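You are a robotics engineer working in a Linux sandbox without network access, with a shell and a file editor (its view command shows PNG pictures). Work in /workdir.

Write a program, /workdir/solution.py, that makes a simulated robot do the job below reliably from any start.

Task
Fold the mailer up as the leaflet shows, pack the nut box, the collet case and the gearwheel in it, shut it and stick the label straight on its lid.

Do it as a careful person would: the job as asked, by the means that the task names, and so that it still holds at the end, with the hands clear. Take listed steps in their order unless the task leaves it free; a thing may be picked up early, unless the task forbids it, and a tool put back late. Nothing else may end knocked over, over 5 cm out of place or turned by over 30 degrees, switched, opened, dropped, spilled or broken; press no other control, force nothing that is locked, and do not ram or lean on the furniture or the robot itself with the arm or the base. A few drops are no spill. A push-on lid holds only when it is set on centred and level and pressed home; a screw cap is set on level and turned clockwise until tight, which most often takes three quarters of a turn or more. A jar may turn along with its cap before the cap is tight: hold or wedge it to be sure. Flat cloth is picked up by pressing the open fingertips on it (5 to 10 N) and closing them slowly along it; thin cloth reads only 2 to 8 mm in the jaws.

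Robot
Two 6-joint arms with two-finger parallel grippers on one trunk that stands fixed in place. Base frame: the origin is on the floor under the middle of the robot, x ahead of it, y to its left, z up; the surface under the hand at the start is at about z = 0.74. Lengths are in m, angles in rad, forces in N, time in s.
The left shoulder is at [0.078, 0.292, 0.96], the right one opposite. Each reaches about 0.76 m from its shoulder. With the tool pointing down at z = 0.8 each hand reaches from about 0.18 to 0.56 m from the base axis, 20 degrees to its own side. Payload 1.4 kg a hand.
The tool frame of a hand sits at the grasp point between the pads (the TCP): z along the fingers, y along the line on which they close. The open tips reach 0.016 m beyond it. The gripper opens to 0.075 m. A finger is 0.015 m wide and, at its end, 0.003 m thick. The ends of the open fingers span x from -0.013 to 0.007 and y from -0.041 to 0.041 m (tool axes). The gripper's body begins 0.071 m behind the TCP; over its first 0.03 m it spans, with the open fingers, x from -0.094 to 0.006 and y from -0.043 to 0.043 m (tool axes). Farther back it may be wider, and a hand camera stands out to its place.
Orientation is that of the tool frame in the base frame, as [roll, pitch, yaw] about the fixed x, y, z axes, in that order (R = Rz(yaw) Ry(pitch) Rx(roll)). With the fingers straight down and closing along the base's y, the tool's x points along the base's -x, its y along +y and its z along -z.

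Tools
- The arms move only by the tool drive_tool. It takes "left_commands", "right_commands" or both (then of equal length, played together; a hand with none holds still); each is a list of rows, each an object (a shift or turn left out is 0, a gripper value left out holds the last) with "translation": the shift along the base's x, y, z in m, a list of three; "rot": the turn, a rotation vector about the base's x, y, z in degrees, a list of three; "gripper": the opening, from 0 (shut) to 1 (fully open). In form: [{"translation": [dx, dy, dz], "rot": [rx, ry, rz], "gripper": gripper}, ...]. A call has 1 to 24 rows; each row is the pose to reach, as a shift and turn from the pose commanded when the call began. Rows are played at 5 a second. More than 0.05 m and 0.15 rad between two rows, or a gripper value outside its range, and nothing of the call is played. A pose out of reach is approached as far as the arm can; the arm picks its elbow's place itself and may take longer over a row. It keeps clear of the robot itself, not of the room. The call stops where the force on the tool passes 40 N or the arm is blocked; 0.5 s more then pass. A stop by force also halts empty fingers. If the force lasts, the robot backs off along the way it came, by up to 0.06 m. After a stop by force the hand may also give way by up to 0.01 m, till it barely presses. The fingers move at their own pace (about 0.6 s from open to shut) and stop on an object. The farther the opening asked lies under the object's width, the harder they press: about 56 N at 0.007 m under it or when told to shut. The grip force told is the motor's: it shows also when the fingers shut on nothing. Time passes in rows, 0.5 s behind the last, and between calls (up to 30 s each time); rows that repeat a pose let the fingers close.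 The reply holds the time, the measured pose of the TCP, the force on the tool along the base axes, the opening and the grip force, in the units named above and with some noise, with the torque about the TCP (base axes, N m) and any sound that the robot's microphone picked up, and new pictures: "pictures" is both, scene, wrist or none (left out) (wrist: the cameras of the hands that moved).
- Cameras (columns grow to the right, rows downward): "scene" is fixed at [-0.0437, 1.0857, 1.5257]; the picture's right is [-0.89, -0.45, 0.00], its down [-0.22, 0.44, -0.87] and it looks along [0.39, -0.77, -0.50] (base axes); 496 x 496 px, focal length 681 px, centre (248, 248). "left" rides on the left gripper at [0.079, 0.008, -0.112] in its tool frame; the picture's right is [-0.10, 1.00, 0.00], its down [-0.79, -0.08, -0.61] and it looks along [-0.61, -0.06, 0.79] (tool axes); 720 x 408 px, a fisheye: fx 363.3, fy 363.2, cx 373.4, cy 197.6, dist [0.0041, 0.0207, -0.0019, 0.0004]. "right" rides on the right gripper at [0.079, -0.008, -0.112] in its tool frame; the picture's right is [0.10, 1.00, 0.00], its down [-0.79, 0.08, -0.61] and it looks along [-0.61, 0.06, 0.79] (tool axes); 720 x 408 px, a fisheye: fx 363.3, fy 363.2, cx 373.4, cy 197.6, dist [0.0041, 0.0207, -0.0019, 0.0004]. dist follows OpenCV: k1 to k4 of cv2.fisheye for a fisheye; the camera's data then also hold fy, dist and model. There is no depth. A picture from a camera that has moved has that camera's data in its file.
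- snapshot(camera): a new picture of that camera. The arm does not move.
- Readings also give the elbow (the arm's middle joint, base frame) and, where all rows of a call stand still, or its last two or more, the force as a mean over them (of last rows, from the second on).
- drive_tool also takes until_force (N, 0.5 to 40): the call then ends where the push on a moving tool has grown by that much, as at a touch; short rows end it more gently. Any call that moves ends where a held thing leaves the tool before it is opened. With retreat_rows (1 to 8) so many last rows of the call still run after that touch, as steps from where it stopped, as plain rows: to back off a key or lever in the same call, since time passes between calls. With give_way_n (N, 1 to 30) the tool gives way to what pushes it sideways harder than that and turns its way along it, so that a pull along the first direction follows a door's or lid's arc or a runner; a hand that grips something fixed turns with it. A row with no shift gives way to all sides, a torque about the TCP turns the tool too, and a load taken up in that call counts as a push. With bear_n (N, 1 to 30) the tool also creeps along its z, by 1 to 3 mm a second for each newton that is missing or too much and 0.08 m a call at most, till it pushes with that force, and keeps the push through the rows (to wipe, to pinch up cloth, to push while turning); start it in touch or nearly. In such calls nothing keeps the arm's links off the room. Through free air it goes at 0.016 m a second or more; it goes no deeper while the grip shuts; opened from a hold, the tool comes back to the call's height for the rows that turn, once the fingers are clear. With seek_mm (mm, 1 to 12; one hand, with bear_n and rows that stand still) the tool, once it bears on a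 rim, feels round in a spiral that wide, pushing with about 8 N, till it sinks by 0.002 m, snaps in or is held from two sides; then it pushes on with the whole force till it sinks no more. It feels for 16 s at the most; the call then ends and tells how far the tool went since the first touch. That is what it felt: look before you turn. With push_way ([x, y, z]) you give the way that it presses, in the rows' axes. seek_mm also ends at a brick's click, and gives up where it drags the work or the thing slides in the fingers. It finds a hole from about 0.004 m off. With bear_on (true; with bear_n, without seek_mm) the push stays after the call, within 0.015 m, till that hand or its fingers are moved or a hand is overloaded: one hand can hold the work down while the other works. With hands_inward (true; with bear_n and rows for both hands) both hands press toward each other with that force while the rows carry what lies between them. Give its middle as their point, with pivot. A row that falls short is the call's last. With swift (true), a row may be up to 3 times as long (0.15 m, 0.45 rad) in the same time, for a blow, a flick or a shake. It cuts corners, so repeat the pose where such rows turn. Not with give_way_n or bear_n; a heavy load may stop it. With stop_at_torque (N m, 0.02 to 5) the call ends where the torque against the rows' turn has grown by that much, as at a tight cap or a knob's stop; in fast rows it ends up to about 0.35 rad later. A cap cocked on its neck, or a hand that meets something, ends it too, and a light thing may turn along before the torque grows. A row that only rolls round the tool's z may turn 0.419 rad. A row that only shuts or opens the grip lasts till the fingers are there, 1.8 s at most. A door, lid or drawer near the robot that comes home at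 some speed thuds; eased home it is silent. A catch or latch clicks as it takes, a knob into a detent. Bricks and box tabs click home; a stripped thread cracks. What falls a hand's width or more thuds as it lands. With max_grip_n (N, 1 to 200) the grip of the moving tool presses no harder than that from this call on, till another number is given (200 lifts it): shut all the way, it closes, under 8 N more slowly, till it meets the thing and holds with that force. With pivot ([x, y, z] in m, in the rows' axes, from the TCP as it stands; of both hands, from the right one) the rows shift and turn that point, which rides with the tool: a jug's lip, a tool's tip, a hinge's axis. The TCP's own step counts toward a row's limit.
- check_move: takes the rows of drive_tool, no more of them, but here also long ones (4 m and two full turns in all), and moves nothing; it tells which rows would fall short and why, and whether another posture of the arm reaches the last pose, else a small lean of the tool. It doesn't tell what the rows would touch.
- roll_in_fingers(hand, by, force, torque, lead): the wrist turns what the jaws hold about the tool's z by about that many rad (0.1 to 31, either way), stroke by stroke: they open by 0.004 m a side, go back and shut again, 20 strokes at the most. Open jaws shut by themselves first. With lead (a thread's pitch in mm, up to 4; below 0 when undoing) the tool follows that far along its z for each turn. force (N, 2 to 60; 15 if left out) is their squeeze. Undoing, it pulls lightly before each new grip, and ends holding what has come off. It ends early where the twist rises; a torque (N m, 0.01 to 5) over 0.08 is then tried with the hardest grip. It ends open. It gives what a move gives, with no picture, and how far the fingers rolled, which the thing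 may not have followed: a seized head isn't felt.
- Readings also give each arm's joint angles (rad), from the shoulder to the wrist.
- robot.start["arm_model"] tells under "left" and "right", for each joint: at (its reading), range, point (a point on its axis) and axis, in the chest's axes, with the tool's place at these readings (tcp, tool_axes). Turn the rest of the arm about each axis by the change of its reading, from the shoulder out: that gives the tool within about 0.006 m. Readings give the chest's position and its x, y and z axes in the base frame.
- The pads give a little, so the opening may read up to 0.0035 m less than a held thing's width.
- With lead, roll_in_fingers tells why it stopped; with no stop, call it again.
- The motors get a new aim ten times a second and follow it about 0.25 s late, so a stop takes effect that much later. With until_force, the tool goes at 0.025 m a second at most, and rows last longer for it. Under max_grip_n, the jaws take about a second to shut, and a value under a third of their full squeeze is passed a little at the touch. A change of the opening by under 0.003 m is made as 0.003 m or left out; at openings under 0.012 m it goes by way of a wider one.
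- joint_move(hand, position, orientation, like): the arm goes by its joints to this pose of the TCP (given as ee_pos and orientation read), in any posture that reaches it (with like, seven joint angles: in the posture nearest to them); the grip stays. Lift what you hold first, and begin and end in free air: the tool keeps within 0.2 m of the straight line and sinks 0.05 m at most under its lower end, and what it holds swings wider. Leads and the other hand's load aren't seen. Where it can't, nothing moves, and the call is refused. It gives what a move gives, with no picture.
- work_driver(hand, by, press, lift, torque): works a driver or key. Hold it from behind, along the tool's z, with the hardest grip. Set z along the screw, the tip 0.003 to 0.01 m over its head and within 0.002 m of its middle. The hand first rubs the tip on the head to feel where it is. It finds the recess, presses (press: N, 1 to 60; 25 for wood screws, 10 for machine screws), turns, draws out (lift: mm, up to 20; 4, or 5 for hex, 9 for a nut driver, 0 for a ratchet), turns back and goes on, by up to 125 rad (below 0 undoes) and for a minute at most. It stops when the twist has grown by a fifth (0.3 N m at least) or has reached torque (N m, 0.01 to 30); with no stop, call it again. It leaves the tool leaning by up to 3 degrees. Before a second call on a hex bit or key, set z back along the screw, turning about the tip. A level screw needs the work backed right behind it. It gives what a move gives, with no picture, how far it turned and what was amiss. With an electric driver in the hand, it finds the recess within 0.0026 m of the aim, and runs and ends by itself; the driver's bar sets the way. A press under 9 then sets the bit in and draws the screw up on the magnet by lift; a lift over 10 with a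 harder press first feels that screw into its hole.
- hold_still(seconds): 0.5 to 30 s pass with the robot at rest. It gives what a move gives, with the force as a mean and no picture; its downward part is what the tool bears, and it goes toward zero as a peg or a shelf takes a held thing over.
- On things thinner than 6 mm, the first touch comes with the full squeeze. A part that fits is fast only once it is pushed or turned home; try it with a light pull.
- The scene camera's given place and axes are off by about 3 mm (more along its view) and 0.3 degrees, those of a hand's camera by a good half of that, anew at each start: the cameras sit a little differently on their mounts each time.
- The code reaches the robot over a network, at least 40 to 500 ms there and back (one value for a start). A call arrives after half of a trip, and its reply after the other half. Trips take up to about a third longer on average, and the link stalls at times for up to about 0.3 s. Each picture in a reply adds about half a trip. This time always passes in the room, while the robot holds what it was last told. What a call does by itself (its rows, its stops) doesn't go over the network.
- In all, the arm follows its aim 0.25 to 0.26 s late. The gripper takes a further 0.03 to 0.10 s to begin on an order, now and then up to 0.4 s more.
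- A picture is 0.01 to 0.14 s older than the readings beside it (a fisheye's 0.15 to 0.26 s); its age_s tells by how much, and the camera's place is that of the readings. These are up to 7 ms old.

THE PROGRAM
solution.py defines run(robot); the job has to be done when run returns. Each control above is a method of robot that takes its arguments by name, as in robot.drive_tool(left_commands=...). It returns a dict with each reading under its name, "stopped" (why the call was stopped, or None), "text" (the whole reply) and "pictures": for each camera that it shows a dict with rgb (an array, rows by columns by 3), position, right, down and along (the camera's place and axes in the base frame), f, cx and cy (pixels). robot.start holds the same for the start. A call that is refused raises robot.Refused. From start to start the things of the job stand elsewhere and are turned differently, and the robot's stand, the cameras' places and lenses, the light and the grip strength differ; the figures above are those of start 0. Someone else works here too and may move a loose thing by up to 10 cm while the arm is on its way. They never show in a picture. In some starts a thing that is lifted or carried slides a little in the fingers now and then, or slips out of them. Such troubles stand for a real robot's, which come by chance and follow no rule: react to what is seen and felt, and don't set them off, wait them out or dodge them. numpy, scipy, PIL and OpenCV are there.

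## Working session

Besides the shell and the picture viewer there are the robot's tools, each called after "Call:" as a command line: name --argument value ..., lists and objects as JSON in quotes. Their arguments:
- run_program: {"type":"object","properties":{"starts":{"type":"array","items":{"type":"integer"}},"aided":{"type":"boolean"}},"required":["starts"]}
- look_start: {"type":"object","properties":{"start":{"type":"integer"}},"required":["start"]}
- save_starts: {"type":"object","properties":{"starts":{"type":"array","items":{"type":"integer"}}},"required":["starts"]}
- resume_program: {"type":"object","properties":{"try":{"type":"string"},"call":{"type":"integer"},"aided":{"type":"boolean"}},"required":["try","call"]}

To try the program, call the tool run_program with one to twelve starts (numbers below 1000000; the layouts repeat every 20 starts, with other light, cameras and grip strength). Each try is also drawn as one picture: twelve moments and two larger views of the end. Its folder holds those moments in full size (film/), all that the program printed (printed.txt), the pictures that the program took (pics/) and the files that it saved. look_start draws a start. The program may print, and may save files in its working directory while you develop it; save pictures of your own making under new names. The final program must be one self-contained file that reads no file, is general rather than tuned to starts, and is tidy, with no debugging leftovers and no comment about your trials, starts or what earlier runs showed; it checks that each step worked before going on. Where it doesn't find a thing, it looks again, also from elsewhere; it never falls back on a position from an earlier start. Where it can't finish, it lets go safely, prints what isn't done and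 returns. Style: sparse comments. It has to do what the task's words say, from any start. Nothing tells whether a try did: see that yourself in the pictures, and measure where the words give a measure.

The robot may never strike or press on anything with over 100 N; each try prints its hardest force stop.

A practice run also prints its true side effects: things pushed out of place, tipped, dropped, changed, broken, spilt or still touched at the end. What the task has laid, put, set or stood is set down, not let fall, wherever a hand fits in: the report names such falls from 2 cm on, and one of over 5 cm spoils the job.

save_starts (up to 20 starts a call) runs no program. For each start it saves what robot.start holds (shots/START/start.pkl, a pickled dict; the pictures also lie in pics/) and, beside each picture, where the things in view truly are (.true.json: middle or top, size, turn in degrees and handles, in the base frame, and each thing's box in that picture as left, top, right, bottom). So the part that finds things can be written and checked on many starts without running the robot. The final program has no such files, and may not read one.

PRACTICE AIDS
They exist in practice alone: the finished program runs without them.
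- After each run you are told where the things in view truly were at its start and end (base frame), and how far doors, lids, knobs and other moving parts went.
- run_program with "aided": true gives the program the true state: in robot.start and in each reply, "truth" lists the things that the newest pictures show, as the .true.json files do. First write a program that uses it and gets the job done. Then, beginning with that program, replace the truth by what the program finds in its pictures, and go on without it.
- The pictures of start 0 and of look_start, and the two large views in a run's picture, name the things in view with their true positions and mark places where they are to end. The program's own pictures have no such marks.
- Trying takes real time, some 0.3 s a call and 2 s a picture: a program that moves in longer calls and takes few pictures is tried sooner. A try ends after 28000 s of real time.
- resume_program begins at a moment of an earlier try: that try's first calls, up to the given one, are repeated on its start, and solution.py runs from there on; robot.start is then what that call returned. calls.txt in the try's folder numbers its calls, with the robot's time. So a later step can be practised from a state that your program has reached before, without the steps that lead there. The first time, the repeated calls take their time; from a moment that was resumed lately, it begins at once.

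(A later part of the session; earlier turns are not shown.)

```bash
cd /workdir; ls dev runs | head -150
```

```text
dev:
an1.py
an2.py
an3.py
an4.py
an5.py
an6.py
an7.py
an8.py
arm.py
base0.py
base1.py
box.py
cam.py
clear.py
cp.py
e1.py
e10.py
e11.py
e2.py
e3.py
e4.py
e5.py
e6.py
e7.py
e8.py
e9.py
flat.py
kin.py
lay.py
m.py
mk
ops.py
ops2.py
ops_old.py
pr
srch.py
tools.py

runs:
002_start0
003_start0
003_start9
004_start9
005_start9
006_start9
007_start9
008_start4
008_start9
009_start9
010_start9
011_start9
012_start9
013_start9
014_start9
015_start9
016_start9
017_start9
018_start9
019_start9
020_start9
021_start9
022_start9
023_start9
024_start9
025_start9
026_start9
027_start9
028_start9
029_start0
029_start13
029_start17
029_start5
030_start17
031_start9
032_start9
033_start9
034_start9
035_start9
036_start9
037_start9
038_start9
039_start9
040_start9
041_start9
042_start9
043_start9
044_start9
045_start9
046_start9
047_start9
048_start9
049_start9
050_start9
051_start9
```

```bash
cd /workdir/dev; cat kin.py arm.py box.py base1.py
```

```text
import numpy as np, cv2, math
from scipy.spatial.transform import Rotation as Rot

def rotv(v): return Rot.from_rotvec(np.asarray(v,float)).as_matrix()
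def logr(R): return Rot.from_matrix(R).as_rotvec()
def rx(a): return rotv([math.radians(a),0,0])
def ry(a): return rotv([0,math.radians(a),0])
def rz(a): return rotv([0,0,math.radians(a)])
def pose(p,R=None):
    T=np.eye(4); T[:3,3]=p
    if R is not None: T[:3,:3]=R
    return T
def inv(T): return pose(-T[:3,:3].T@T[:3,3],T[:3,:3].T)
DOWN=np.diag([-1.,1.,-1.])
J=[0,1,3,4,5,6]
class Chain:
    def __init__(s,m,chest):
        s.q0=np.array(m['at'])[J]; s.lim=np.array(m['range'])[J]
        s.pt=np.array(m['point'])[J]+chest; s.ax=np.array(m['axis'])[J]
        s.ax/=np.linalg.norm(s.ax,axis=1)[:,None]
        s.T0=pose(np.array(m['tcp'])+chest,Rot.from_matrix(np.array(m['tool_axes']).T).as_matrix())
    def fk(s,q,full=False):
        T=np.eye(4); P=[];A=[]
        for i in range(6):
            P.append(T[:3,:3]@s.pt[i]+T[:3,3]); A.append(T[:3,:3]@s.ax[i])
            R=cv2.Rodrigues(s.ax[i]*(q[i]-s.q0[i]))[0]
            T=T@pose(s.pt[i]-R@s.pt[i],R)
        T=T@s.T0
        return (T,np.array(P),np.array(A)) if full else T
    def jac(s,q):
        T,P,A=s.fk(q,True)
        return T,np.vstack([np.cross(A,T[:3,3]-P).T,A.T])
    def ik(s,G,q,n=40):
        q=np.array(q,float)
        for _ in range(n):
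            T,Jm=s.jac(q)
            e=np.r_[G[:3,3]-T[:3,3],0.2*cv2.Rodrigues(G[:3,:3]@T[:3,:3].T)[0].ravel()]
            if np.linalg.norm(e)<1e-5: break
            Jm[3:]*=0.2
            dq=np.linalg.solve(Jm.T@Jm+1e-5*np.eye(6),Jm.T@e)
            q=np.clip(q+dq/max(1,np.abs(dq).max()/0.4),s.lim[:,0],s.lim[:,1])
        return q,np.linalg.norm(e)
ARM={'left': {'at': [0.41068, 0.06301, 0.0, 1.5865, 1.49226, 1.56853, 0.41225], 'range': [[-2.58309, 3.01942], [-1.53589, 2.05949], [0.0, 0.0], [0.03491, 3.05433], [-1.53589, 1.53589], [0.03491, 3.10669], [-2.05949, 2.05949]], 'point': [[0.06, 0.3, -0.0409], [0.0783, 0.292, 0.0], [0.0783, 0.292, 0.0], [0.0936, 0.2854, 0.2635], [0.3218, 0.186, 0.304], [0.358, 0.1702, 0.23], [0.3218, 0.1859, 0.1947]], 'axis': [[0.0, 0.0, -1.0], [0.3992, 0.9169, 0.0], [0.0, 0.0, 0.0], [0.3992, 0.9169, 0.0], [0.3992, 0.9169, 0.0], [0.9169, -0.3992, -0.0002], [0.0011, 0.002, 1.0]], 'slides': [False, False, False, False, False, False, False], 'tcp': [0.2776, 0.1856, 0.0638], 'tool_axes': [[-1.0, -0.0016, 0.0011], [-0.0016, 1.0, -0.002], [-0.0011, -0.002, -1.0]]}, 'right': {'at': [0.58381, 0.34767, 0.0, 1.4762, 1.31772, 1.56556, 0.58207], 'range': [[-2.58309, 3.01942], [-1.53589, 2.05949], [0.0, 0.0], [0.03491, 3.05433], [-1.53589, 1.53589], [0.03491, 3.10669], [-2.05949, 2.05949]], 'point': [[0.06, -0.3, -0.0409], [0.0767, -0.289, 0.0], [0.0767, -0.289, 0.0], [0.1517, -0.2394, 0.2482], [0.3622, -0.1004, 0.245], [0.3951, -0.0786, 0.171], [0.3621, -0.1002, 0.1357]], 'axis': [[0.0, 0.0, 1.0], [-0.5512, 0.8344, 0.0], [0.0, 0.0, 0.0], [-0.5512, 0.8344, 0.0], [-0.5512, 0.8344, 0.0], [-0.8344, -0.5512, -0.0001], [-0.0028, 0.0044, -1.0]], 'slides': [False, False, False, False, False, False, False], 'tcp': [0.3177, -0.0997, 0.0048], 'tool_axes': [[-1.0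, -0.0017, 0.0028], [-0.0017, 1.0, 0.0044], [-0.0028, 0.0044, -1.0]]}}
CARD=3.0
def _panels():
    def full(h): return h+[(x,-y) for x,y in h[::-1] if y]
    notch=[(-116.5+10*math.cos(a),10*math.sin(a)) for a in np.radians([0,30,60,90])]
    P={'base':(None,(0,0),(1,0),full([(-51.5,83.2),(51.5,83.2)])),
       'front':('base',(-51.5,0),(-1,0),full(notch+[(-116.5,80),(-51.5,80)])),
       'back':('base',(51.5,0),(1,0),full([(51.5,80),(116.5,80)])),
       'lid':('back',(116.5,0),(1,0),full([(116.5,72.5),(215.5,72.5)])),
       'flap':('lid',(215.5,0),(1,0),full([(215.5,68),(258,68),(266,65),(272,59),(275,50)]))}
    ear=[(54.5,80),(54.5,125),(57,128),(99,128),(112,105),(114.5,80)]
    for n,s in(('L',1),('R',-1)):
        for name,parent,y,poly in(
            ('front ear','front',80,[(-x,y) for x,y in ear]),('back ear','back',80,ear),
            ('outer','base',83.2,[(-53,83.2),(-53,148.3),(53,148.3),(53,83.2)]),
            ('top','outer'+n,148.3,[(-49,148.3),(-49,155.1),(49,155.1),(49,148.3)]),
            ('inner','top'+n,155.1,[(-49,155.1),(-46.5,218.1),(-9,218.1),(-9,221),(9,221),(9,218.1),(46.5,218.1),(49,155.1)]),
            ('wing','lid',72.5,[(118.5,72.5),(121,83),(128,97),(141,113),(157,125),(165,128),(190,128),(209,72.5)])):
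            P[name+n]=(parent,(0,s*y),(0,s),[(x,s*y) for x,y in poly])
    return {k:(p,np.r_[h,CARD/2]/1e3,np.array([d[1],-d[0],0.]),np.c_[np.array(poly,float),np.full(len(poly),CARD/2)]/1e3) for k,(p,h,d,poly) in P.items()}
PANELS=_panels()
def frames(F,folds):
    T={}
    for k,(parent,h,ax,_) in PANELS.items():
        if parent is None: T[k]=F; continue
        a=folds.get(k,0)
        if a:
            R=cv2.Rodrigues(ax*math.radians(a))[0]; T[k]=T[parent]@pose(h-R@h,R)
        else: T[k]=T[parent]
    return T
def apply(T,P): return np.asarray(P,float)@T[:3,:3].T+T[:3,3]
import json,pickle,time,re
from scipy.optimize import least_squares
np.set_printoptions(suppress=True,precision=4,linewidth=200)
KP=np.array([80,80,80,10,10,10.])
TIP=np.array([-0.003,0,0.016])
HANDS=('left','right')
def aim(tip,yaw=0,pitch=0,roll=0,spin=0,off=TIP):
    R=rz(yaw)@ry(-pitch)@rx(roll)@rz(spin)@DOWN
    return pose(np.asarray(tip,float)-R@off+[0,0,0.009*abs(R[2,0])+0.002*abs(R[2,1])],R)
def lerp(A,B,u): return pose(A[:3,3]+(B[:3,3]-A[:3,3])*u,rotv(logr(B[:3,:3]@A[:3,:3].T)*u)@A[:3,:3])
def steps(A,B,step,turn): return max(1,math.ceil(max(np.linalg.norm(B[:3,3]-A[:3,3])/step,np.linalg.norm(logr(B[:3,:3]@A[:3,:3].T))/turn)-1e-6))
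class Bot:
    def __init__(s,robot):
        s.r=robot; s.last=robot.start
        s.ch={h:Chain(ARM[h],np.array([0,0,0.96])) for h in HANDS}
        s.cmd={h:s.read(h) for h in HANDS}
        s.dq={h:np.zeros(6) for h in HANDS}; s.mount={h:np.eye(4) for h in HANDS}
        s.goal=dict(s.cmd); s.f={h:np.zeros(3) for h in HANDS}; s.at={h:TIP for h in HANDS}; s.log=[]; s.n=0; s.calls=[]
    def q(s,h,r=None): return np.array((r or s.last)[h+'_joint angles'])[J]
    def read(s,h,r=None):
        r=r or s.last
        return pose(r[h+'_ee_pos'],Rot.from_euler('xyz',r[h+'_orientation']).as_matrix())
    def true(s,h,r=None):
        q=s.q(h,r); return s.ch[h].fk(q+s.dq[h])@inv(s.ch[h].fk(q))@s.read(h,r)
    def tip(s,h): T=s.true(h); return T[:3,3]+T[:3,:3]@TIP-[0,0,0.009*abs(T[2,0])+0.002*abs(T[2,1])]
    def cam(s,h,r):
        if h=='scene': return cam_pose(r['pictures'][h])
        return s.true(h,r)@inv(s.read(h,r))@cam_pose(r['pictures'][h])@s.mount[h]
    def tocmd(s,h,G,q,f):
        q,e=s.ch[h].ik(G,q)
        if e>8e-3: raise RuntimeError(f'unreachable {h} {G[:3,3]} {e:.3f} {q}')
        if e>2e-3: print('  marginal',h,G[:3,3],round(e,4))
        T,Jm=s.ch[h].jac(q)
        bend=Jm.T@np.r_[f,np.cross(T[:3,:3]@s.at[h],f)]/KP
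        return s.ch[h].fk(q-s.dq[h]+bend)@inv(T)@G,q
    def go(s,left=None,right=None,gl=None,gr=None,step=0.03,turn=0.12,hold=0,**kw):
        G={'left':left,'right':right}; g={'left':gl,'right':gr}
        hs=[h for h in G if G[h] is not None or g[h] is not None]
        W={h:[s.goal[h]]+([s.goal[h]] if G[h] is None else G[h] if isinstance(G[h],list) else [G[h]]) for h in hs}
        m=max(len(w) for w in W.values()); P={h:[] for h in hs}
        for h in hs: W[h]+=[W[h][-1]]*(m-len(W[h]))
        for i in range(m-1):
            n=max(1,max(int(math.ceil(max(np.linalg.norm(W[h][i+1][:3,3]-W[h][i][:3,3])/step,np.linalg.norm(logr(W[h][i+1][:3,:3]@W[h][i][:3,:3].T))/turn)-1e-6)) for h in hs))
            for h in hs: P[h]+=[lerp(W[h][i],W[h][i+1],k/n) for k in range(1,n+1)]
        for h in hs: P[h]+=[P[h][-1]]*hold
        return s.path(P,g,**kw)
    def path(s,P,g={},pictures=None,fl=None,fr=None,ramp=None,**kw):
        n=len(next(iter(P.values()))); f0=dict(s.f); f1={h:s.f[h] if f is None else np.array(f,float) for h,f in zip(HANDS,(fl,fr))}; ramp=ramp or n
        rows=[]; q={h:s.q(h) for h in P}; prev=dict(s.cmd)
        for k in range(n):
            T={}
            for h in P:
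                s.f[h]=f1[h][min(k,len(f1[h])-1)] if f1[h].ndim==2 else f0[h]+(f1[h]-f0[h])*min(1,(k+1)/ramp)
                T[h],q[h]=s.tocmd(h,P[h][k],q[h],s.f[h]); s.goal[h]=P[h][k]
            m=max(steps(prev[h],T[h],0.045,0.14) for h in P)
            rows+=[{h:(lerp(prev[h],T[h],i/m),None if g.get(h) is None else float(g[h] if np.isscalar(g[h]) else g[h][min(k,len(g[h])-1)])) for h in P} for i in range(1,m+1)]; prev=T
        for i in range(0,len(rows),24):
            a={}
            for h in P:
                A=s.cmd[h]; a[h+'_commands']=[]
                for r in rows[i:i+24]:
                    T,o=r[h]; row={'translation':(T[:3,3]-A[:3,3]).tolist(),'rot':np.degrees(logr(T[:3,:3]@A[:3,:3].T)).tolist()}
                    if o is not None: row['gripper']=o
                    a[h+'_commands'].append(row)
                s.cmd[h]=T
            if pictures and i+24>=len(rows): a['pictures']=pictures
            s.last=s.r.drive_tool(**a,**kw); s.n+=1
            extra=[l for l in s.last['text'].split('\n') if l.split(':')[0] not in s.r.start and 'mean force' not in l and 'allow a turn' not in l and 'stops so far' not in l]
            s.calls.append((a,kw,{k:v for k,v in s.last.items() if k!='pictures'},dict(s.cmd)))
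            if extra: print('  TEXT',s.n,extra)
            short=[h for h in P if any(l.startswith(h+' hand') and str(len(a[h+'_commands'])) in re.findall(r'\d+',l.split('(')[0]) for l in extra)]
            if s.last['stopped'] or short:
                if s.last['stopped']: print('  STOP',s.last['stopped'])
                for h in P: s.cmd[h]=s.read(h); s.goal[h]=s.true(h); s.f[h]=np.zeros(3)
                break
        if pictures: s.keep(s.last)
        return s.last
    def push(s,h):
        q=s.ch[h].ik(s.read(h),s.q(h))[0]; tau=KP*(s.ch[h].ik(s.cmd[h],q)[0]-q); T,Jm=s.ch[h].jac(q)
        A=(Jm[:3]+np.cross(Jm[3:].T,T[:3,:3]@s.at[h]).T).T; w=1/np.array([.3,.3,.3,.06,.06,.06])
        return np.linalg.lstsq(A*w[:,None],tau*w,rcond=None)[0]
    def keep(s,r):
        s.log.append({'truth':r.get('truth'),'T':{h:s.true(h) for h in HANDS},'pics':{c:dict(p,C=s.cam(c,r)) for c,p in r['pictures'].items()},'r':{k:v for k,v in r.items() if k!='pictures'}})
    def snap(s,c):
        r=s.r.snapshot(camera=c); s.n+=1; s.last=dict(s.last,**r); s.keep(s.last); return s.last
    def state(s):
        return dict(cmd=s.cmd,dq=s.dq,mount=s.mount,goal=s.goal,f=s.f,n=s.n)
    def tell(s,tag,h=None,F=np.eye(4),cam=None):
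        if cam: s.snap(cam)
        o=f'{tag} n={s.n}'
        for k in([h] if h else []):
            o+=f" tip {np.round(1e3*(inv(F)@np.r_[s.tip(k),1])[:3],1)} lag {np.round(1e3*F[:3,:3].T@(s.goal[k][:3,3]-s.true(k)[:3,3]),1)} F {np.round(F[:3,:3].T@s.push(k),1)} op {s.last[k+'_opening']*1e3:.1f} g {s.last[k+'_gripper_force']} rot {np.round(np.degrees(F[:3,:3].T@logr(s.true(k)[:3,:3]@s.goal[k][:3,:3].T)),1)}"
        if cam:
            for t in s.last.get('truth',[]):
                if t['name']=='mailer': o+=f" | M {t['centre']} {t['yaw']} {t['tilt']}"
                if 'now' in t and abs(t['now'])>0.5: o+=f" | {''.join(w[0] for w in t['name'].split()[1:])} {t['now']:.0f}"
        print(o)
def true_frame(truth):
    m=[t for t in truth if t['name']=='mailer'][0]
    return pose([m['centre'][0],m['centre'][1],0.74],rz(m['yaw']+90))
def calibrate(b,F):
    c=F[:3,3]; D={h:[] for h in HANDS}; F2=F@pose([0,0,0.0025])
    for h,o,sg in(('left','right',1),('right','left',-1)):
        b.go(**{o:pose([0.27,-sg*0.38,0.97],DOWN)})
        for dx,dy,z,yaw,p in[(-0.08,0.03,0.87,0,0),(-0.09,0.0,0.79,-30,20),(0,0.06,0.80,-80,15),(-0.03,0.12,0.84,-20,0)]:
            r=b.go(**{h:aim([c[0]+dx,c[1]+sg*dy,z],sg*yaw,p)},hold=2,pictures='wrist'); p=r['pictures'][h]
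            C,res,ok,uv,Hs=fit_flat(p,cam_pose(p),F2); D[h].append((b.q(h),b.read(h),inv(b.read(h))@cam_pose(p),C))
        b.go(**{h:aim([c[0]-0.03,c[1]+sg*0.15,0.9])})
    def res(x):
        o=[x[24:26]/0.001,x[26:]/0.006]; E=F@pose([x[24],x[25],0],rotv([0,0,x[26]]))@inv(F)
        for i,h in enumerate(HANDS):
            y=x[12*i:12*i+12]; o+=[y[:6]/0.03,y[6:9]/0.0012,y[9:]/0.002]
            for q,T,M,C in D[h]:
                Tt=b.ch[h].fk(q+y[:6])@inv(b.ch[h].fk(q))@T; Tm=E@C@inv(M@pose(y[6:9],rotv(y[9:])))
                o+=[(Tm[:3,3]-Tt[:3,3])*1e3,np.degrees(logr(Tm[:3,:3]@Tt[:3,:3].T))*4]
        return np.concatenate(o)
    f=least_squares(res,np.zeros(27),x_scale=1e-2); x=f.x; print('cal cost',f.cost,x[24:])
    for i,h in enumerate(HANDS):
        y=x[12*i:12*i+12]; b.dq[h]=y[:6]; b.mount[h]=pose(y[6:9],rotv(y[9:])); b.goal[h]=b.true(h)
    return F@pose([x[24],x[25],0],rotv([0,0,x[26]]))
def dump(b,name='log.pkl',**kw): pickle.dump(dict(log=b.log,calls=b.calls,state=b.state(),**kw),open(name,'wb'))

def restore(b,st):
    for k in set(st)&{'cmd','dq','mount','goal','f'}: setattr(b,k,{h:np.array(st[k][h]) for h in HANDS})
    b.n=st['n']
def checkpoint(b,name,**kw):
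    pickle.dump(dict(b.state(),**kw),open(f'cp_{name}.pkl','wb')); print('CHECKPOINT',name,b.n)
```

```bash
cd /workdir/dev; cat ops.py ops2.py e10.py e11.py mk
```

```text
OTHER={'left':'right','right':'left'}; SIDE={'left':1,'right':-1}
NAMES={'front wall':'front','back wall':'back','lid':'lid','tuck flap':'flap'}
for _w,_n in(('left','L'),('right','R')):
    NAMES.update({f'{_w} front ear':'front ear'+_n,f'{_w} back ear':'back ear'+_n,f'{_w} outer wall':'outer'+_n,f'{_w} wall top':'top'+_n,f'{_w} inner wall':'inner'+_n,f'{_w} lid wing':'wing'+_n})
def sin(a): return math.sin(math.radians(a))
def cos(a): return math.cos(math.radians(a))
class Job:
    def __init__(s,b,F,folds=None): s.b=b; s.F=F; s.folds=dict(folds or {})
    def A(s,x,y,z,*a,**k): return s.F@aim(np.array([x,y,z])/1e3,*a,**k)
    def V(s,*v): return s.F[:3,:3]@v
    def P(s,h,p,R,t):
        s.b.at[h]=np.array(t)/1e3; return s.F@pose((np.array(p,float)-R@t)/1e3,R)
    def go(s,h,G=None,g=None,f=None,**kw):
        a={h:G,'g'+h[0]:None if g is None else (np.array(g)/75).clip(0,1)}
        if np.ndim(a['g'+h[0]])==0 and g is not None: a['g'+h[0]]=float(a['g'+h[0]])
        if f is not None: a['f'+h[0]]=np.array(f,float)@s.F[:3,:3].T
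        return s.b.go(**a,**kw)
    def op(s,h): return s.b.last[h+'_opening']*1e3
    def grip(s,h): return s.b.last[h+'_gripper_force']
    def wait(s,t): s.b.last=dict(s.b.last,**s.b.r.hold_still(seconds=t)); s.b.n+=1
    def look(s,cam,move=True):
        s.b.snap(cam); seen={}; m=''
        for t in s.b.last['truth']:
            if t['name']=='mailer':
                m=f"M {t['centre']} {t['yaw']+90:.0f} {t['tilt']}"
                if move: s.F=pose([t['centre'][0],t['centre'][1],0.74],rz(t['yaw']+90))
            elif t['name'][7:] in NAMES and 'now' in t: seen[NAMES[t['name'][7:]]]=t['now']
        s.folds.update(seen)
        return m+' '+' '.join(f"{k.replace('front ear','fe').replace('back ear','be')} {v:.0f}" for k,v in sorted(seen.items()) if abs(v)>1.5)
    def see(s,tag,h,cam=None,move=False):
        b=s.b; p=1e3*apply(inv(s.F),apply(b.true(h),b.at[h])); g=1e3*apply(inv(s.F),apply(b.goal[h],b.at[h])); f=s.F[:3,:3].T@b.push(h)
        n=lambda v,k:','.join(f'{x:.{k}f}' for x in v)
        print(f'{tag} n{b.n} p {n(p,0)} lag {n(g-p,0)} F {n(f,1)} op {s.op(h):.1f} g {s.grip(h)}','' if cam is False else '| '+s.look(cam or h,move))
    def save(s,name): checkpoint(s.b,name,F=s.F,folds=s.folds,at=s.b.at)
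    def press(s,h,x,y,az,pitch,force=22,spin=0):
        s.b.at[h]=TIP; s.held=np.array([x,y]); G=lambda z,d=0:pose(-d*s.A(x,y,z,az,pitch,0,spin)[:3,2])@s.A(x,y,z,az,pitch,0,spin)
        s.go(h,[G(50,0.06),G(10)],0,hold=1,max_grip_n=30)
        T,Jm=s.b.ch[h].jac(s.b.q(h)); force=min(force,4.0/np.abs(Jm[2,3:]+np.cross(Jm[3:,3:].T,T[:3,:3]@TIP)[:,2]).max())
        for k in range(3):
            s.go(h,G(3),f=(0,0,-4),hold=2); s.go(h,G(3),f=(0,0,-force),hold=5,ramp=5)
            s.see(f'hold {s.b.last[h+"_wrist_force"]}',h,False)
            if not s.b.last['stopped']: break
            force*=0.8
    def release(s,h):
        b=s.b; s.go(h,f=(0,0,0),G=b.goal[h],hold=2); s.go(h,pose([0,0,0.047]-0.06*b.goal[h][:3,2])@b.goal[h])
    def arc(s,h,W,T,A,f,tol=0.002,tries=4):
        b=s.b
        for k in range(tries):
            s.go(h,[W(a) for a in A],f=[f*T(a) for a in A],hold=2); A=A[-1:]
            lag=(apply(b.goal[h],b.at[h])-apply(b.true(h),b.at[h]))@s.V(*T(A[0]))
            f=min(f+max(lag,-0.005)*150,8)
            if lag<tol: break
        return f
    def pad(s,h,hinge,az,sg,op,pitch):
        Z=rz(az); u=lambda a:Z@[cos(a),0,sin(a)]
        def P(a,r,lean,dz=0,dy=0):
            R=Z@ry(-lean)@rz(sg*90)@ry(-pitch)@DOWN
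            return s.P(h,np.r_[hinge,dz]+r*u(a)+Z@[0,dy,0],R,np.array([4 if pitch>0 else -3,np.sign((Z.T@R[:,1])[0])*op/2,16]))
        def aimed(f,a,r):
            d=Z.T@(np.r_[s.held-hinge,0]-r*u(a)); return f+Z[:,1]*(Z[:,0]@f)*d[1]/d[0]
        return u,P,aimed
    def carry(s,h,hinge,az,sg,length,top,lean=lambda a:-8,pitch=0,side=0,op=40,push=7,wait=8,stops=()):
        u,P,aimed=s.pad(h,hinge,az,sg,op,pitch); l0=lean(0)
        force=lambda a:aimed(-push*u(a)+(0.5+a/60)*u(a+90),a,length)
        s.go(h,P(0,length+8,l0,50,side),op,f=(0,0,0),hold=2,max_grip_n=40); s.go(h,P(0,length+8,l0,5,side),hold=1)
        s.go(h,P(0,length+7,l0,0,side),f=(0,0,-4),hold=2)
        s.go(h,[P(0,length+3,l0),P(0,length,l0)],f=aimed(-push*u(0),0,length)+[0,0,-4],hold=3,step=0.005); s.see('contact',h,False)
        s.go(h,P(1,length,l0),f=aimed(-push*u(0),0,length),hold=1); A=[2,3.5,5,6.5,8]+list(range(11,top+1,3)); i=0
        for e in list(stops)+[top]:
            B=[a for a in A[i:] if a<=e]; i+=len(B)
            s.go(h,[P(a,length,lean(a)) for a in B],f=[force(a) for a in B],hold=1); s.see(f' {B[-1]}',h); a=B[-1]
            if s.grip(h)<0.4 and a<60: print('SLIPPED'); break
        s.wait(wait)
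        s.go(h,P(a,length,lean(a)),f=(0,0,0),hold=1)
        s.go(h,[P(x,length+4+2*k,lean(x)) for k,x in enumerate(np.linspace(a,a*0.6,5))])
        s.go(h,pose(-0.05*s.b.goal[h][:3,2])@s.b.goal[h],hold=1); s.see('rest',h,move=True)
    def seat(s,h,hinge,az,sg,length,a0,top,pitch=0,op=40,lean=-8):
        u,P,aimed=s.pad(h,hinge,az,sg,op,pitch)
        W=lambda a:P(a,length,lean,1.5-13) if a<85 else P(a,length-14,lean,1.5)
        s.go(h,[P(a0-10,length+10,lean,50),P(a0-10,length+10,lean,-min(12,(length+10)*sin(a0-10)-3))],op,hold=1,max_grip_n=40)
        s.go(h,W(a0),f=aimed(-(3*cos(a0)+2)*u(0),a0,length),hold=1)
        A=np.arange(a0+5,min(top,80)+1,5.)
        s.go(h,[W(a) for a in A],f=[aimed(-(3*cos(a)+2.5)*u(0),a,length) for a in A],hold=1); s.see('seat',h)
        return W,lambda a:u(a+90)
def resume(robot):
    b=Bot(robot); restore(b,CP); b.at=CP.get('at',b.at); return b,Job(b,CP['F'],CP.get('folds'))
def flick(s,h,hinge,az,sg,length,top,pitch=0,side=0,op=20,push=8,wait=4,lean=-5):
    u,P,aimed=s.pad(h,hinge,az,sg,op,pitch)
    force=lambda a:aimed(-push*u(a)+(2+a/60)*u(a+90),a,length)
    s.go(h,P(0,length+8,lean,50,side),op,f=(0,0,0),hold=2,max_grip_n=40); s.go(h,P(0,length+8,lean,5,side),hold=1)
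    s.go(h,P(0,length+7,lean,0,side),f=(0,0,-5),hold=2)
    s.go(h,[P(0,length+3,lean),P(0,length,lean)],f=aimed(-push*u(0),0,length)+[0,0,-5],hold=3,step=0.005); s.see('contact',h,False)
    A=[0,3,7]+list(range(12,top+1,6))
    s.go(h,[P(a,length,lean) for a in A],f=[force(a) for a in A],hold=1); s.see('top',h); a=A[-1]
    s.wait(wait); s.see('held',h,False)
    s.go(h,P(a,length,lean),f=(0,0,0),hold=1)
    s.go(h,[P(x,length+4+k,lean,0,side*k/4) for k,x in enumerate(np.linspace(a,a*0.4,5))],hold=1); s.see('rest',h,move=True)
def hook(s,h,hinge,az,sg,length,a0,top,op=30):
    u,P,aimed=s.pad(h,hinge,az,sg,op,0); lean=lambda a:max(-8,a-52)
    def W(a,r=length,d=10,dy=0): G=P(a,r,lean(a),0,dy); return pose(d/1e3*G[:3,2])@G
    s.go(h,W(a0,length+7,min(10,length*sin(a0)-1),-8),op,hold=2)
    force=lambda a:aimed(-(2*cos(a)+2.5)*u(lean(a)),a,length)
    s.go(h,W(a0,d=min(10,length*sin(a0))),f=force(a0),hold=2); s.see('seat',h)
    for A in(np.arange(a0+5,50,5.),np.arange(50,top+1,5.)):
        s.go(h,[W(a) for a in A],f=[force(a) for a in A],hold=1); s.see(f' {A[-1]:.0f}',h)
    s.wait(8)
    s.go(h,[W(a,length+2) for a in np.linspace(top,top*0.55,4)],f=[(0,0,0)],hold=1); s.go(h,W(top*0.45,length+5,5,-3),hold=1); s.see('rest',h)
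    s.go(h,W(top*0.45,length+5,-15,-3)); s.go(h,pose(s.V(-0.05,-0.04,0.04))@s.b.goal[h],hold=1); s.see('off',h,move=True)
class Edge:
    """Poses that put a point of the outer pad on the free edge of a panel."""
    def __init__(s,j,h,hinge,az,length,pitch,op=40):
        s.j=j; s.h=h; s.hinge=np.array(hinge,float); s.Z=rz(az); s.length=length; s.pitch=pitch; s.op=op
        s.sg=-1 if az%360 in(90,180) else 1
    def u(s,a): return s.Z@[cos(a),0,sin(a)]
    def at(s,a,lean,depth=0,out=0,up=0,op=None):
        R=s.Z@ry(lean)@rz(s.sg*90)@ry(-s.pitch)@DOWN; op=s.op if op is None else op
        t=np.array([(4 if s.pitch>0 else -3)-depth/3,np.sign((s.Z.T@R[:,1])[0])*op/2,16-depth])
        return s.j.P(s.h,np.r_[s.hinge,up]+s.length*s.u(a)+out*s.u(0),R,t)
    def force(s,a,push,lift=0):
        f=-push*s.u(a)+lift*s.u(a+90)
        if s.j.held is None: return f
        d=s.Z.T@(np.r_[s.j.held-s.hinge,0]-s.length*s.u(a)); return f+s.Z[:,1]*(s.Z[:,0]@f)*d[1]/d[0]
    def pry(s,top=45,lean=12,push=7):
        j,h=s.j,s.h; down=np.array([0,0,-6])
        j.go(h,s.at(0,lean,0,8,50),s.op,f=(0,0,0),hold=2,max_grip_n=40); j.go(h,s.at(0,lean,0,8,5),hold=1)
        j.go(h,s.at(0,lean,0,7),f=down,hold=2)
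        j.go(h,[s.at(0,lean,0,3),s.at(0,lean)],f=s.force(0,push)+down,hold=3,step=0.005); j.see('contact',h,False)
        A=[0,1,3,6]+list(range(10,top+1,5))
        j.go(h,[s.at(a,lean) for a in A],f=[s.force(a,push,1+a/40) for a in A],hold=1); ok=j.grip(h)>0.6; j.see('top',h)
        if ok: j.wait(2)
        j.go(h,s.at(top,lean),f=(0,0,0),hold=1)
        j.go(h,[s.at(a,lean,0,2+3*k) for k,a in enumerate(np.linspace(top,top*0.5,5))],hold=1); j.see('rest',h,move=True)
        return ok
    def seat(s,a0,top,lean=12,push=3):
        j,h=s.j,s.h; s.depth=d=float(np.clip(s.length*sin(a0)-3,2,22))
        j.go(h,[s.at(a0,lean,d,14,d+5),s.at(a0,lean,d,14,1)],s.op,f=(0,0,0),hold=1,max_grip_n=40)
        j.go(h,s.at(a0,lean,d,0,1),f=s.force(0,push+2*cos(a0)),hold=2)
        A=np.linspace(a0,top,int((top-a0)/5)+2)[1:]
        j.go(h,[s.at(a,lean,d,0,1) for a in A],f=[s.force(a/2,push*cos(a)+2.5,1) for a in A],hold=1); j.see('seat',h)
    def grab(s,a0,lean=12,force=25):
        j,h=s.j,s.h; a=90-lean; s.seat(a0,a,lean)
        O=np.linspace(s.op,6,6)
        j.go(h,[s.at(a,lean,s.depth,0,1,o) for o in O],O,f=(0,0,0),hold=1)
        j.go(h,g=0,hold=5,max_grip_n=force); j.see('grab',h)
        return j.op(h)>1.2
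Job.held=None
def hinge_turn(j,h,key,a0,A):
    G=j.b.goal[h]; T=lambda a:frames(j.F,dict(j.folds,**{key:a}))[key]; L=inv(T(a0))@G
    return [T(a)@L for a in A]
class Grip:
    """A pinch on the faces of a panel: fingertips at xy, pointing along az (both on the flat blank)."""
    def __init__(s,j,h,key,xy,az,flip=None):
        s.j=j; s.h=h; s.key=key; d=np.array([cos(az),sin(az),0]); best=[]
        for f in([flip] if flip else(1,-1)):
            y=np.array([0,0,f*1.]); R=np.c_[np.cross(y,d),y,d]; s.L=pose(np.r_[xy,1.5]/1e3-R@TIP,R)
            q,e=j.b.ch[h].ik(s.at(),j.b.q(h)); best.append((e*100+abs(q[5])*0.1,f,s.L))
        s.L=min(best)[2]
    def at(s,back=0,**folds): return frames(s.j.F,dict(s.j.folds,**folds))[s.key]@s.L@pose([0,0,-back/1e3])
    def take(s,op=40,force=30,back=45):
        j,h=s.j,s.h; j.b.at[h]=TIP
        j.go(h,s.at(back),op,f=(0,0,0),hold=1,max_grip_n=force); j.go(h,s.at(),hold=2); j.go(h,g=0,hold=5); j.see('take',h)
        return j.op(h)>1.2
    def fold(s,key,A,**kw): return s.j.go(s.h,[s.at(**{key:a}) for a in A],**kw)
def drop(j,h,op=40,back=60):
    j.go(h,j.b.goal[h],f=(0,0,0)); j.go(h,g=op,hold=3); j.go(h,j.b.goal[h]@pose([0,0,-back/1e3]))
def wing_lift(j):
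    b=j.b; h='right'
    j.press('left',150,10,-70,32)
    e=Edge(j,h,(178,-72.5),-90,55.5,15); e.pry(); e.grab(max(j.folds.get('wingR',0),8))
    j.go(h,hinge_turn(j,h,'wingR',78,[90]),hold=1)
    j.release('left'); j.press('left',-10,45,-90,35,16); b.at[h]=TIP
    j.go(h,g=16,hold=2); j.go(h,j.A(175,-72.5,16,0,14),hold=1); j.go(h,g=0,hold=5,max_grip_n=7); j.see('wing',h)
    j.save('b')
    def W(a):
        p=apply(frames(np.eye(4),{'back':a})['back'],[0.175,-0.0725,0.025])*1e3
        return j.P(h,p,ry(-(14+28*min(a,80)/80))@DOWN,np.array([-3,0,8.]))
    T=lambda a:np.array([-sin(a),0,cos(a)])
    for A in([2,5,8,12,16,20,25,30],np.arange(35,61,5.),np.arange(65,91,5.)):
        j.go(h,[W(a) for a in A],f=[(1.5+a/60)*T(a) for a in A],hold=1); j.see(f' {A[-1]:.0f}',h)
    j.wait(8); j.see('held',h,'scene')
    j.go(h,[W(a) for a in(80,70,60,55)],f=[(0,0,0)],hold=1)
    j.go(h,g=50,hold=2); j.go(h,pose(-0.06*b.goal[h][:3,2])@b.goal[h],hold=1); j.see('rest',h,move=True)
def hook(j):
    b=j.b; h='right'
    j.release('left'); j.press('left',0,140,-90,30,20)
    j.save('c')
    b.at[h]=np.array([0.004,0,0.016]); a=j.folds['back']; ex,ez=51.5+224*cos(a),1.5+224*sin(a); y=0
    P=lambda x,z,yaw,p:j.P(h,(x,y,z),rz(yaw)@ry(-p)@DOWN,np.array([4,0,16.]))
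    j.go(h,[P(120,215,10,35),P(ex+5,ez+20,20,36)],0,max_grip_n=20); j.go(h,P(ex+22,ez-22,20,32),hold=1); j.see('behind',h,'scene')
    for W in([(ex+5,ez-25,20,28),(ex-20,ez-15,20,24)],[(150,160,20,22),(110,165,20,18)],[(70,160,30,12)],[(20,130,50,4),(5,110,80,0)],[(25,85,85,0),(52,55,85,0)],[(35,52,85,0),(22,45,85,0)],[(14,40,85,0)]):
        j.go(h,[P(*w) for w in W],step=0.015,hold=1); j.see(f' {W[-1]}',h,'scene')
    j.wait(8); j.see('held',h,'scene')
    j.go(h,[P(40,55,85,0),P(75,58,85,5),P(110,70,70,10),P(120,150,50,20)],step=0.02); j.see('rest',h,'scene')
def run(robot):
    b,j=resume(robot)
    j.go('right',j.A(100,-160,130,0,15),30)
    wing_lift(j); hook(j)
    j.save('d'); dump(b)
def hook(j):
    b=j.b; h='right'; a=j.folds['back']; y=15
    def P(r,t,yaw,p,d=0): return j.P(h,(51.5+r*cos(t),y,1.5+r*sin(t)),rz(yaw)@ry(-p)@DOWN,np.array([4,0,16.-d]))
    T=lambda a:np.array([-sin(a),0,cos(a)])
    j.go(h,[P(235,a+25,20,38),P(242,a+5,20,38)],0,max_grip_n=20); j.go(h,P(240,a,20,34,28),hold=1); j.see('behind',h,'scene')
    A=np.linspace(a,100,9); W=[P(222-(t-a)/20,t,20-(t-a)/4,np.interp(t,[a,75,100],[32,20,4]),28) for t in A]
    j.go(h,W[:5],f=[0.8*T(t) for t in A[:5]],step=0.03,hold=1); j.see(' half',h,'scene')
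    j.go(h,W[5:],f=T(100),hold=1); j.see(' up',h,'scene')
    for Ws in([(192,110)],[(150,108),(105,112)],[(97,125)],[(75,122),(57,120)]):
        j.go(h,[P(r,t,0,0) for r,t in Ws],f=1.8*T(Ws[-1][1]),step=0.012,hold=1); j.see(f' {Ws[-1]}',h,'scene')
    f=j.arc(h,lambda t:P(57,t,0,0),T,[125,130,133],3); j.see(f' f {f:.1f}',h,'scene')
    j.wait(8); j.see('held',h,'scene')
    j.go(h,[P(58,115,0,0),P(65,95,0,0),P(90,80,0,0),P(130,75,0,5),P(190,75,0,15),P(235,78,10,25)],f=[(0,0,0)],step=0.02,hold=1); j.see('rest',h,'scene')
def run(robot):
    b,j=resume(robot)
    j.release('left'); j.press('left',0,170,-90,30,20); j.save('c')
    hook(j)
    j.save('d'); dump(b)
#!/bin/bash
# mk [cp.pkl] files...
cd /workdir/dev
if [[ $1 == *.pkl ]]; then python3 -c "
import pickle,base64;print('import pickle,base64\nCP=pickle.loads(base64.b64decode(%r))'%base64.b64encode(open('$1','rb').read()))" > cp.py; shift; else echo > cp.py; fi
cat kin.py cam.py flat.py arm.py box.py base1.py ops.py ops2.py cp.py "$@" > ../solution.py; python3 -m py_compile ../solution.py
```

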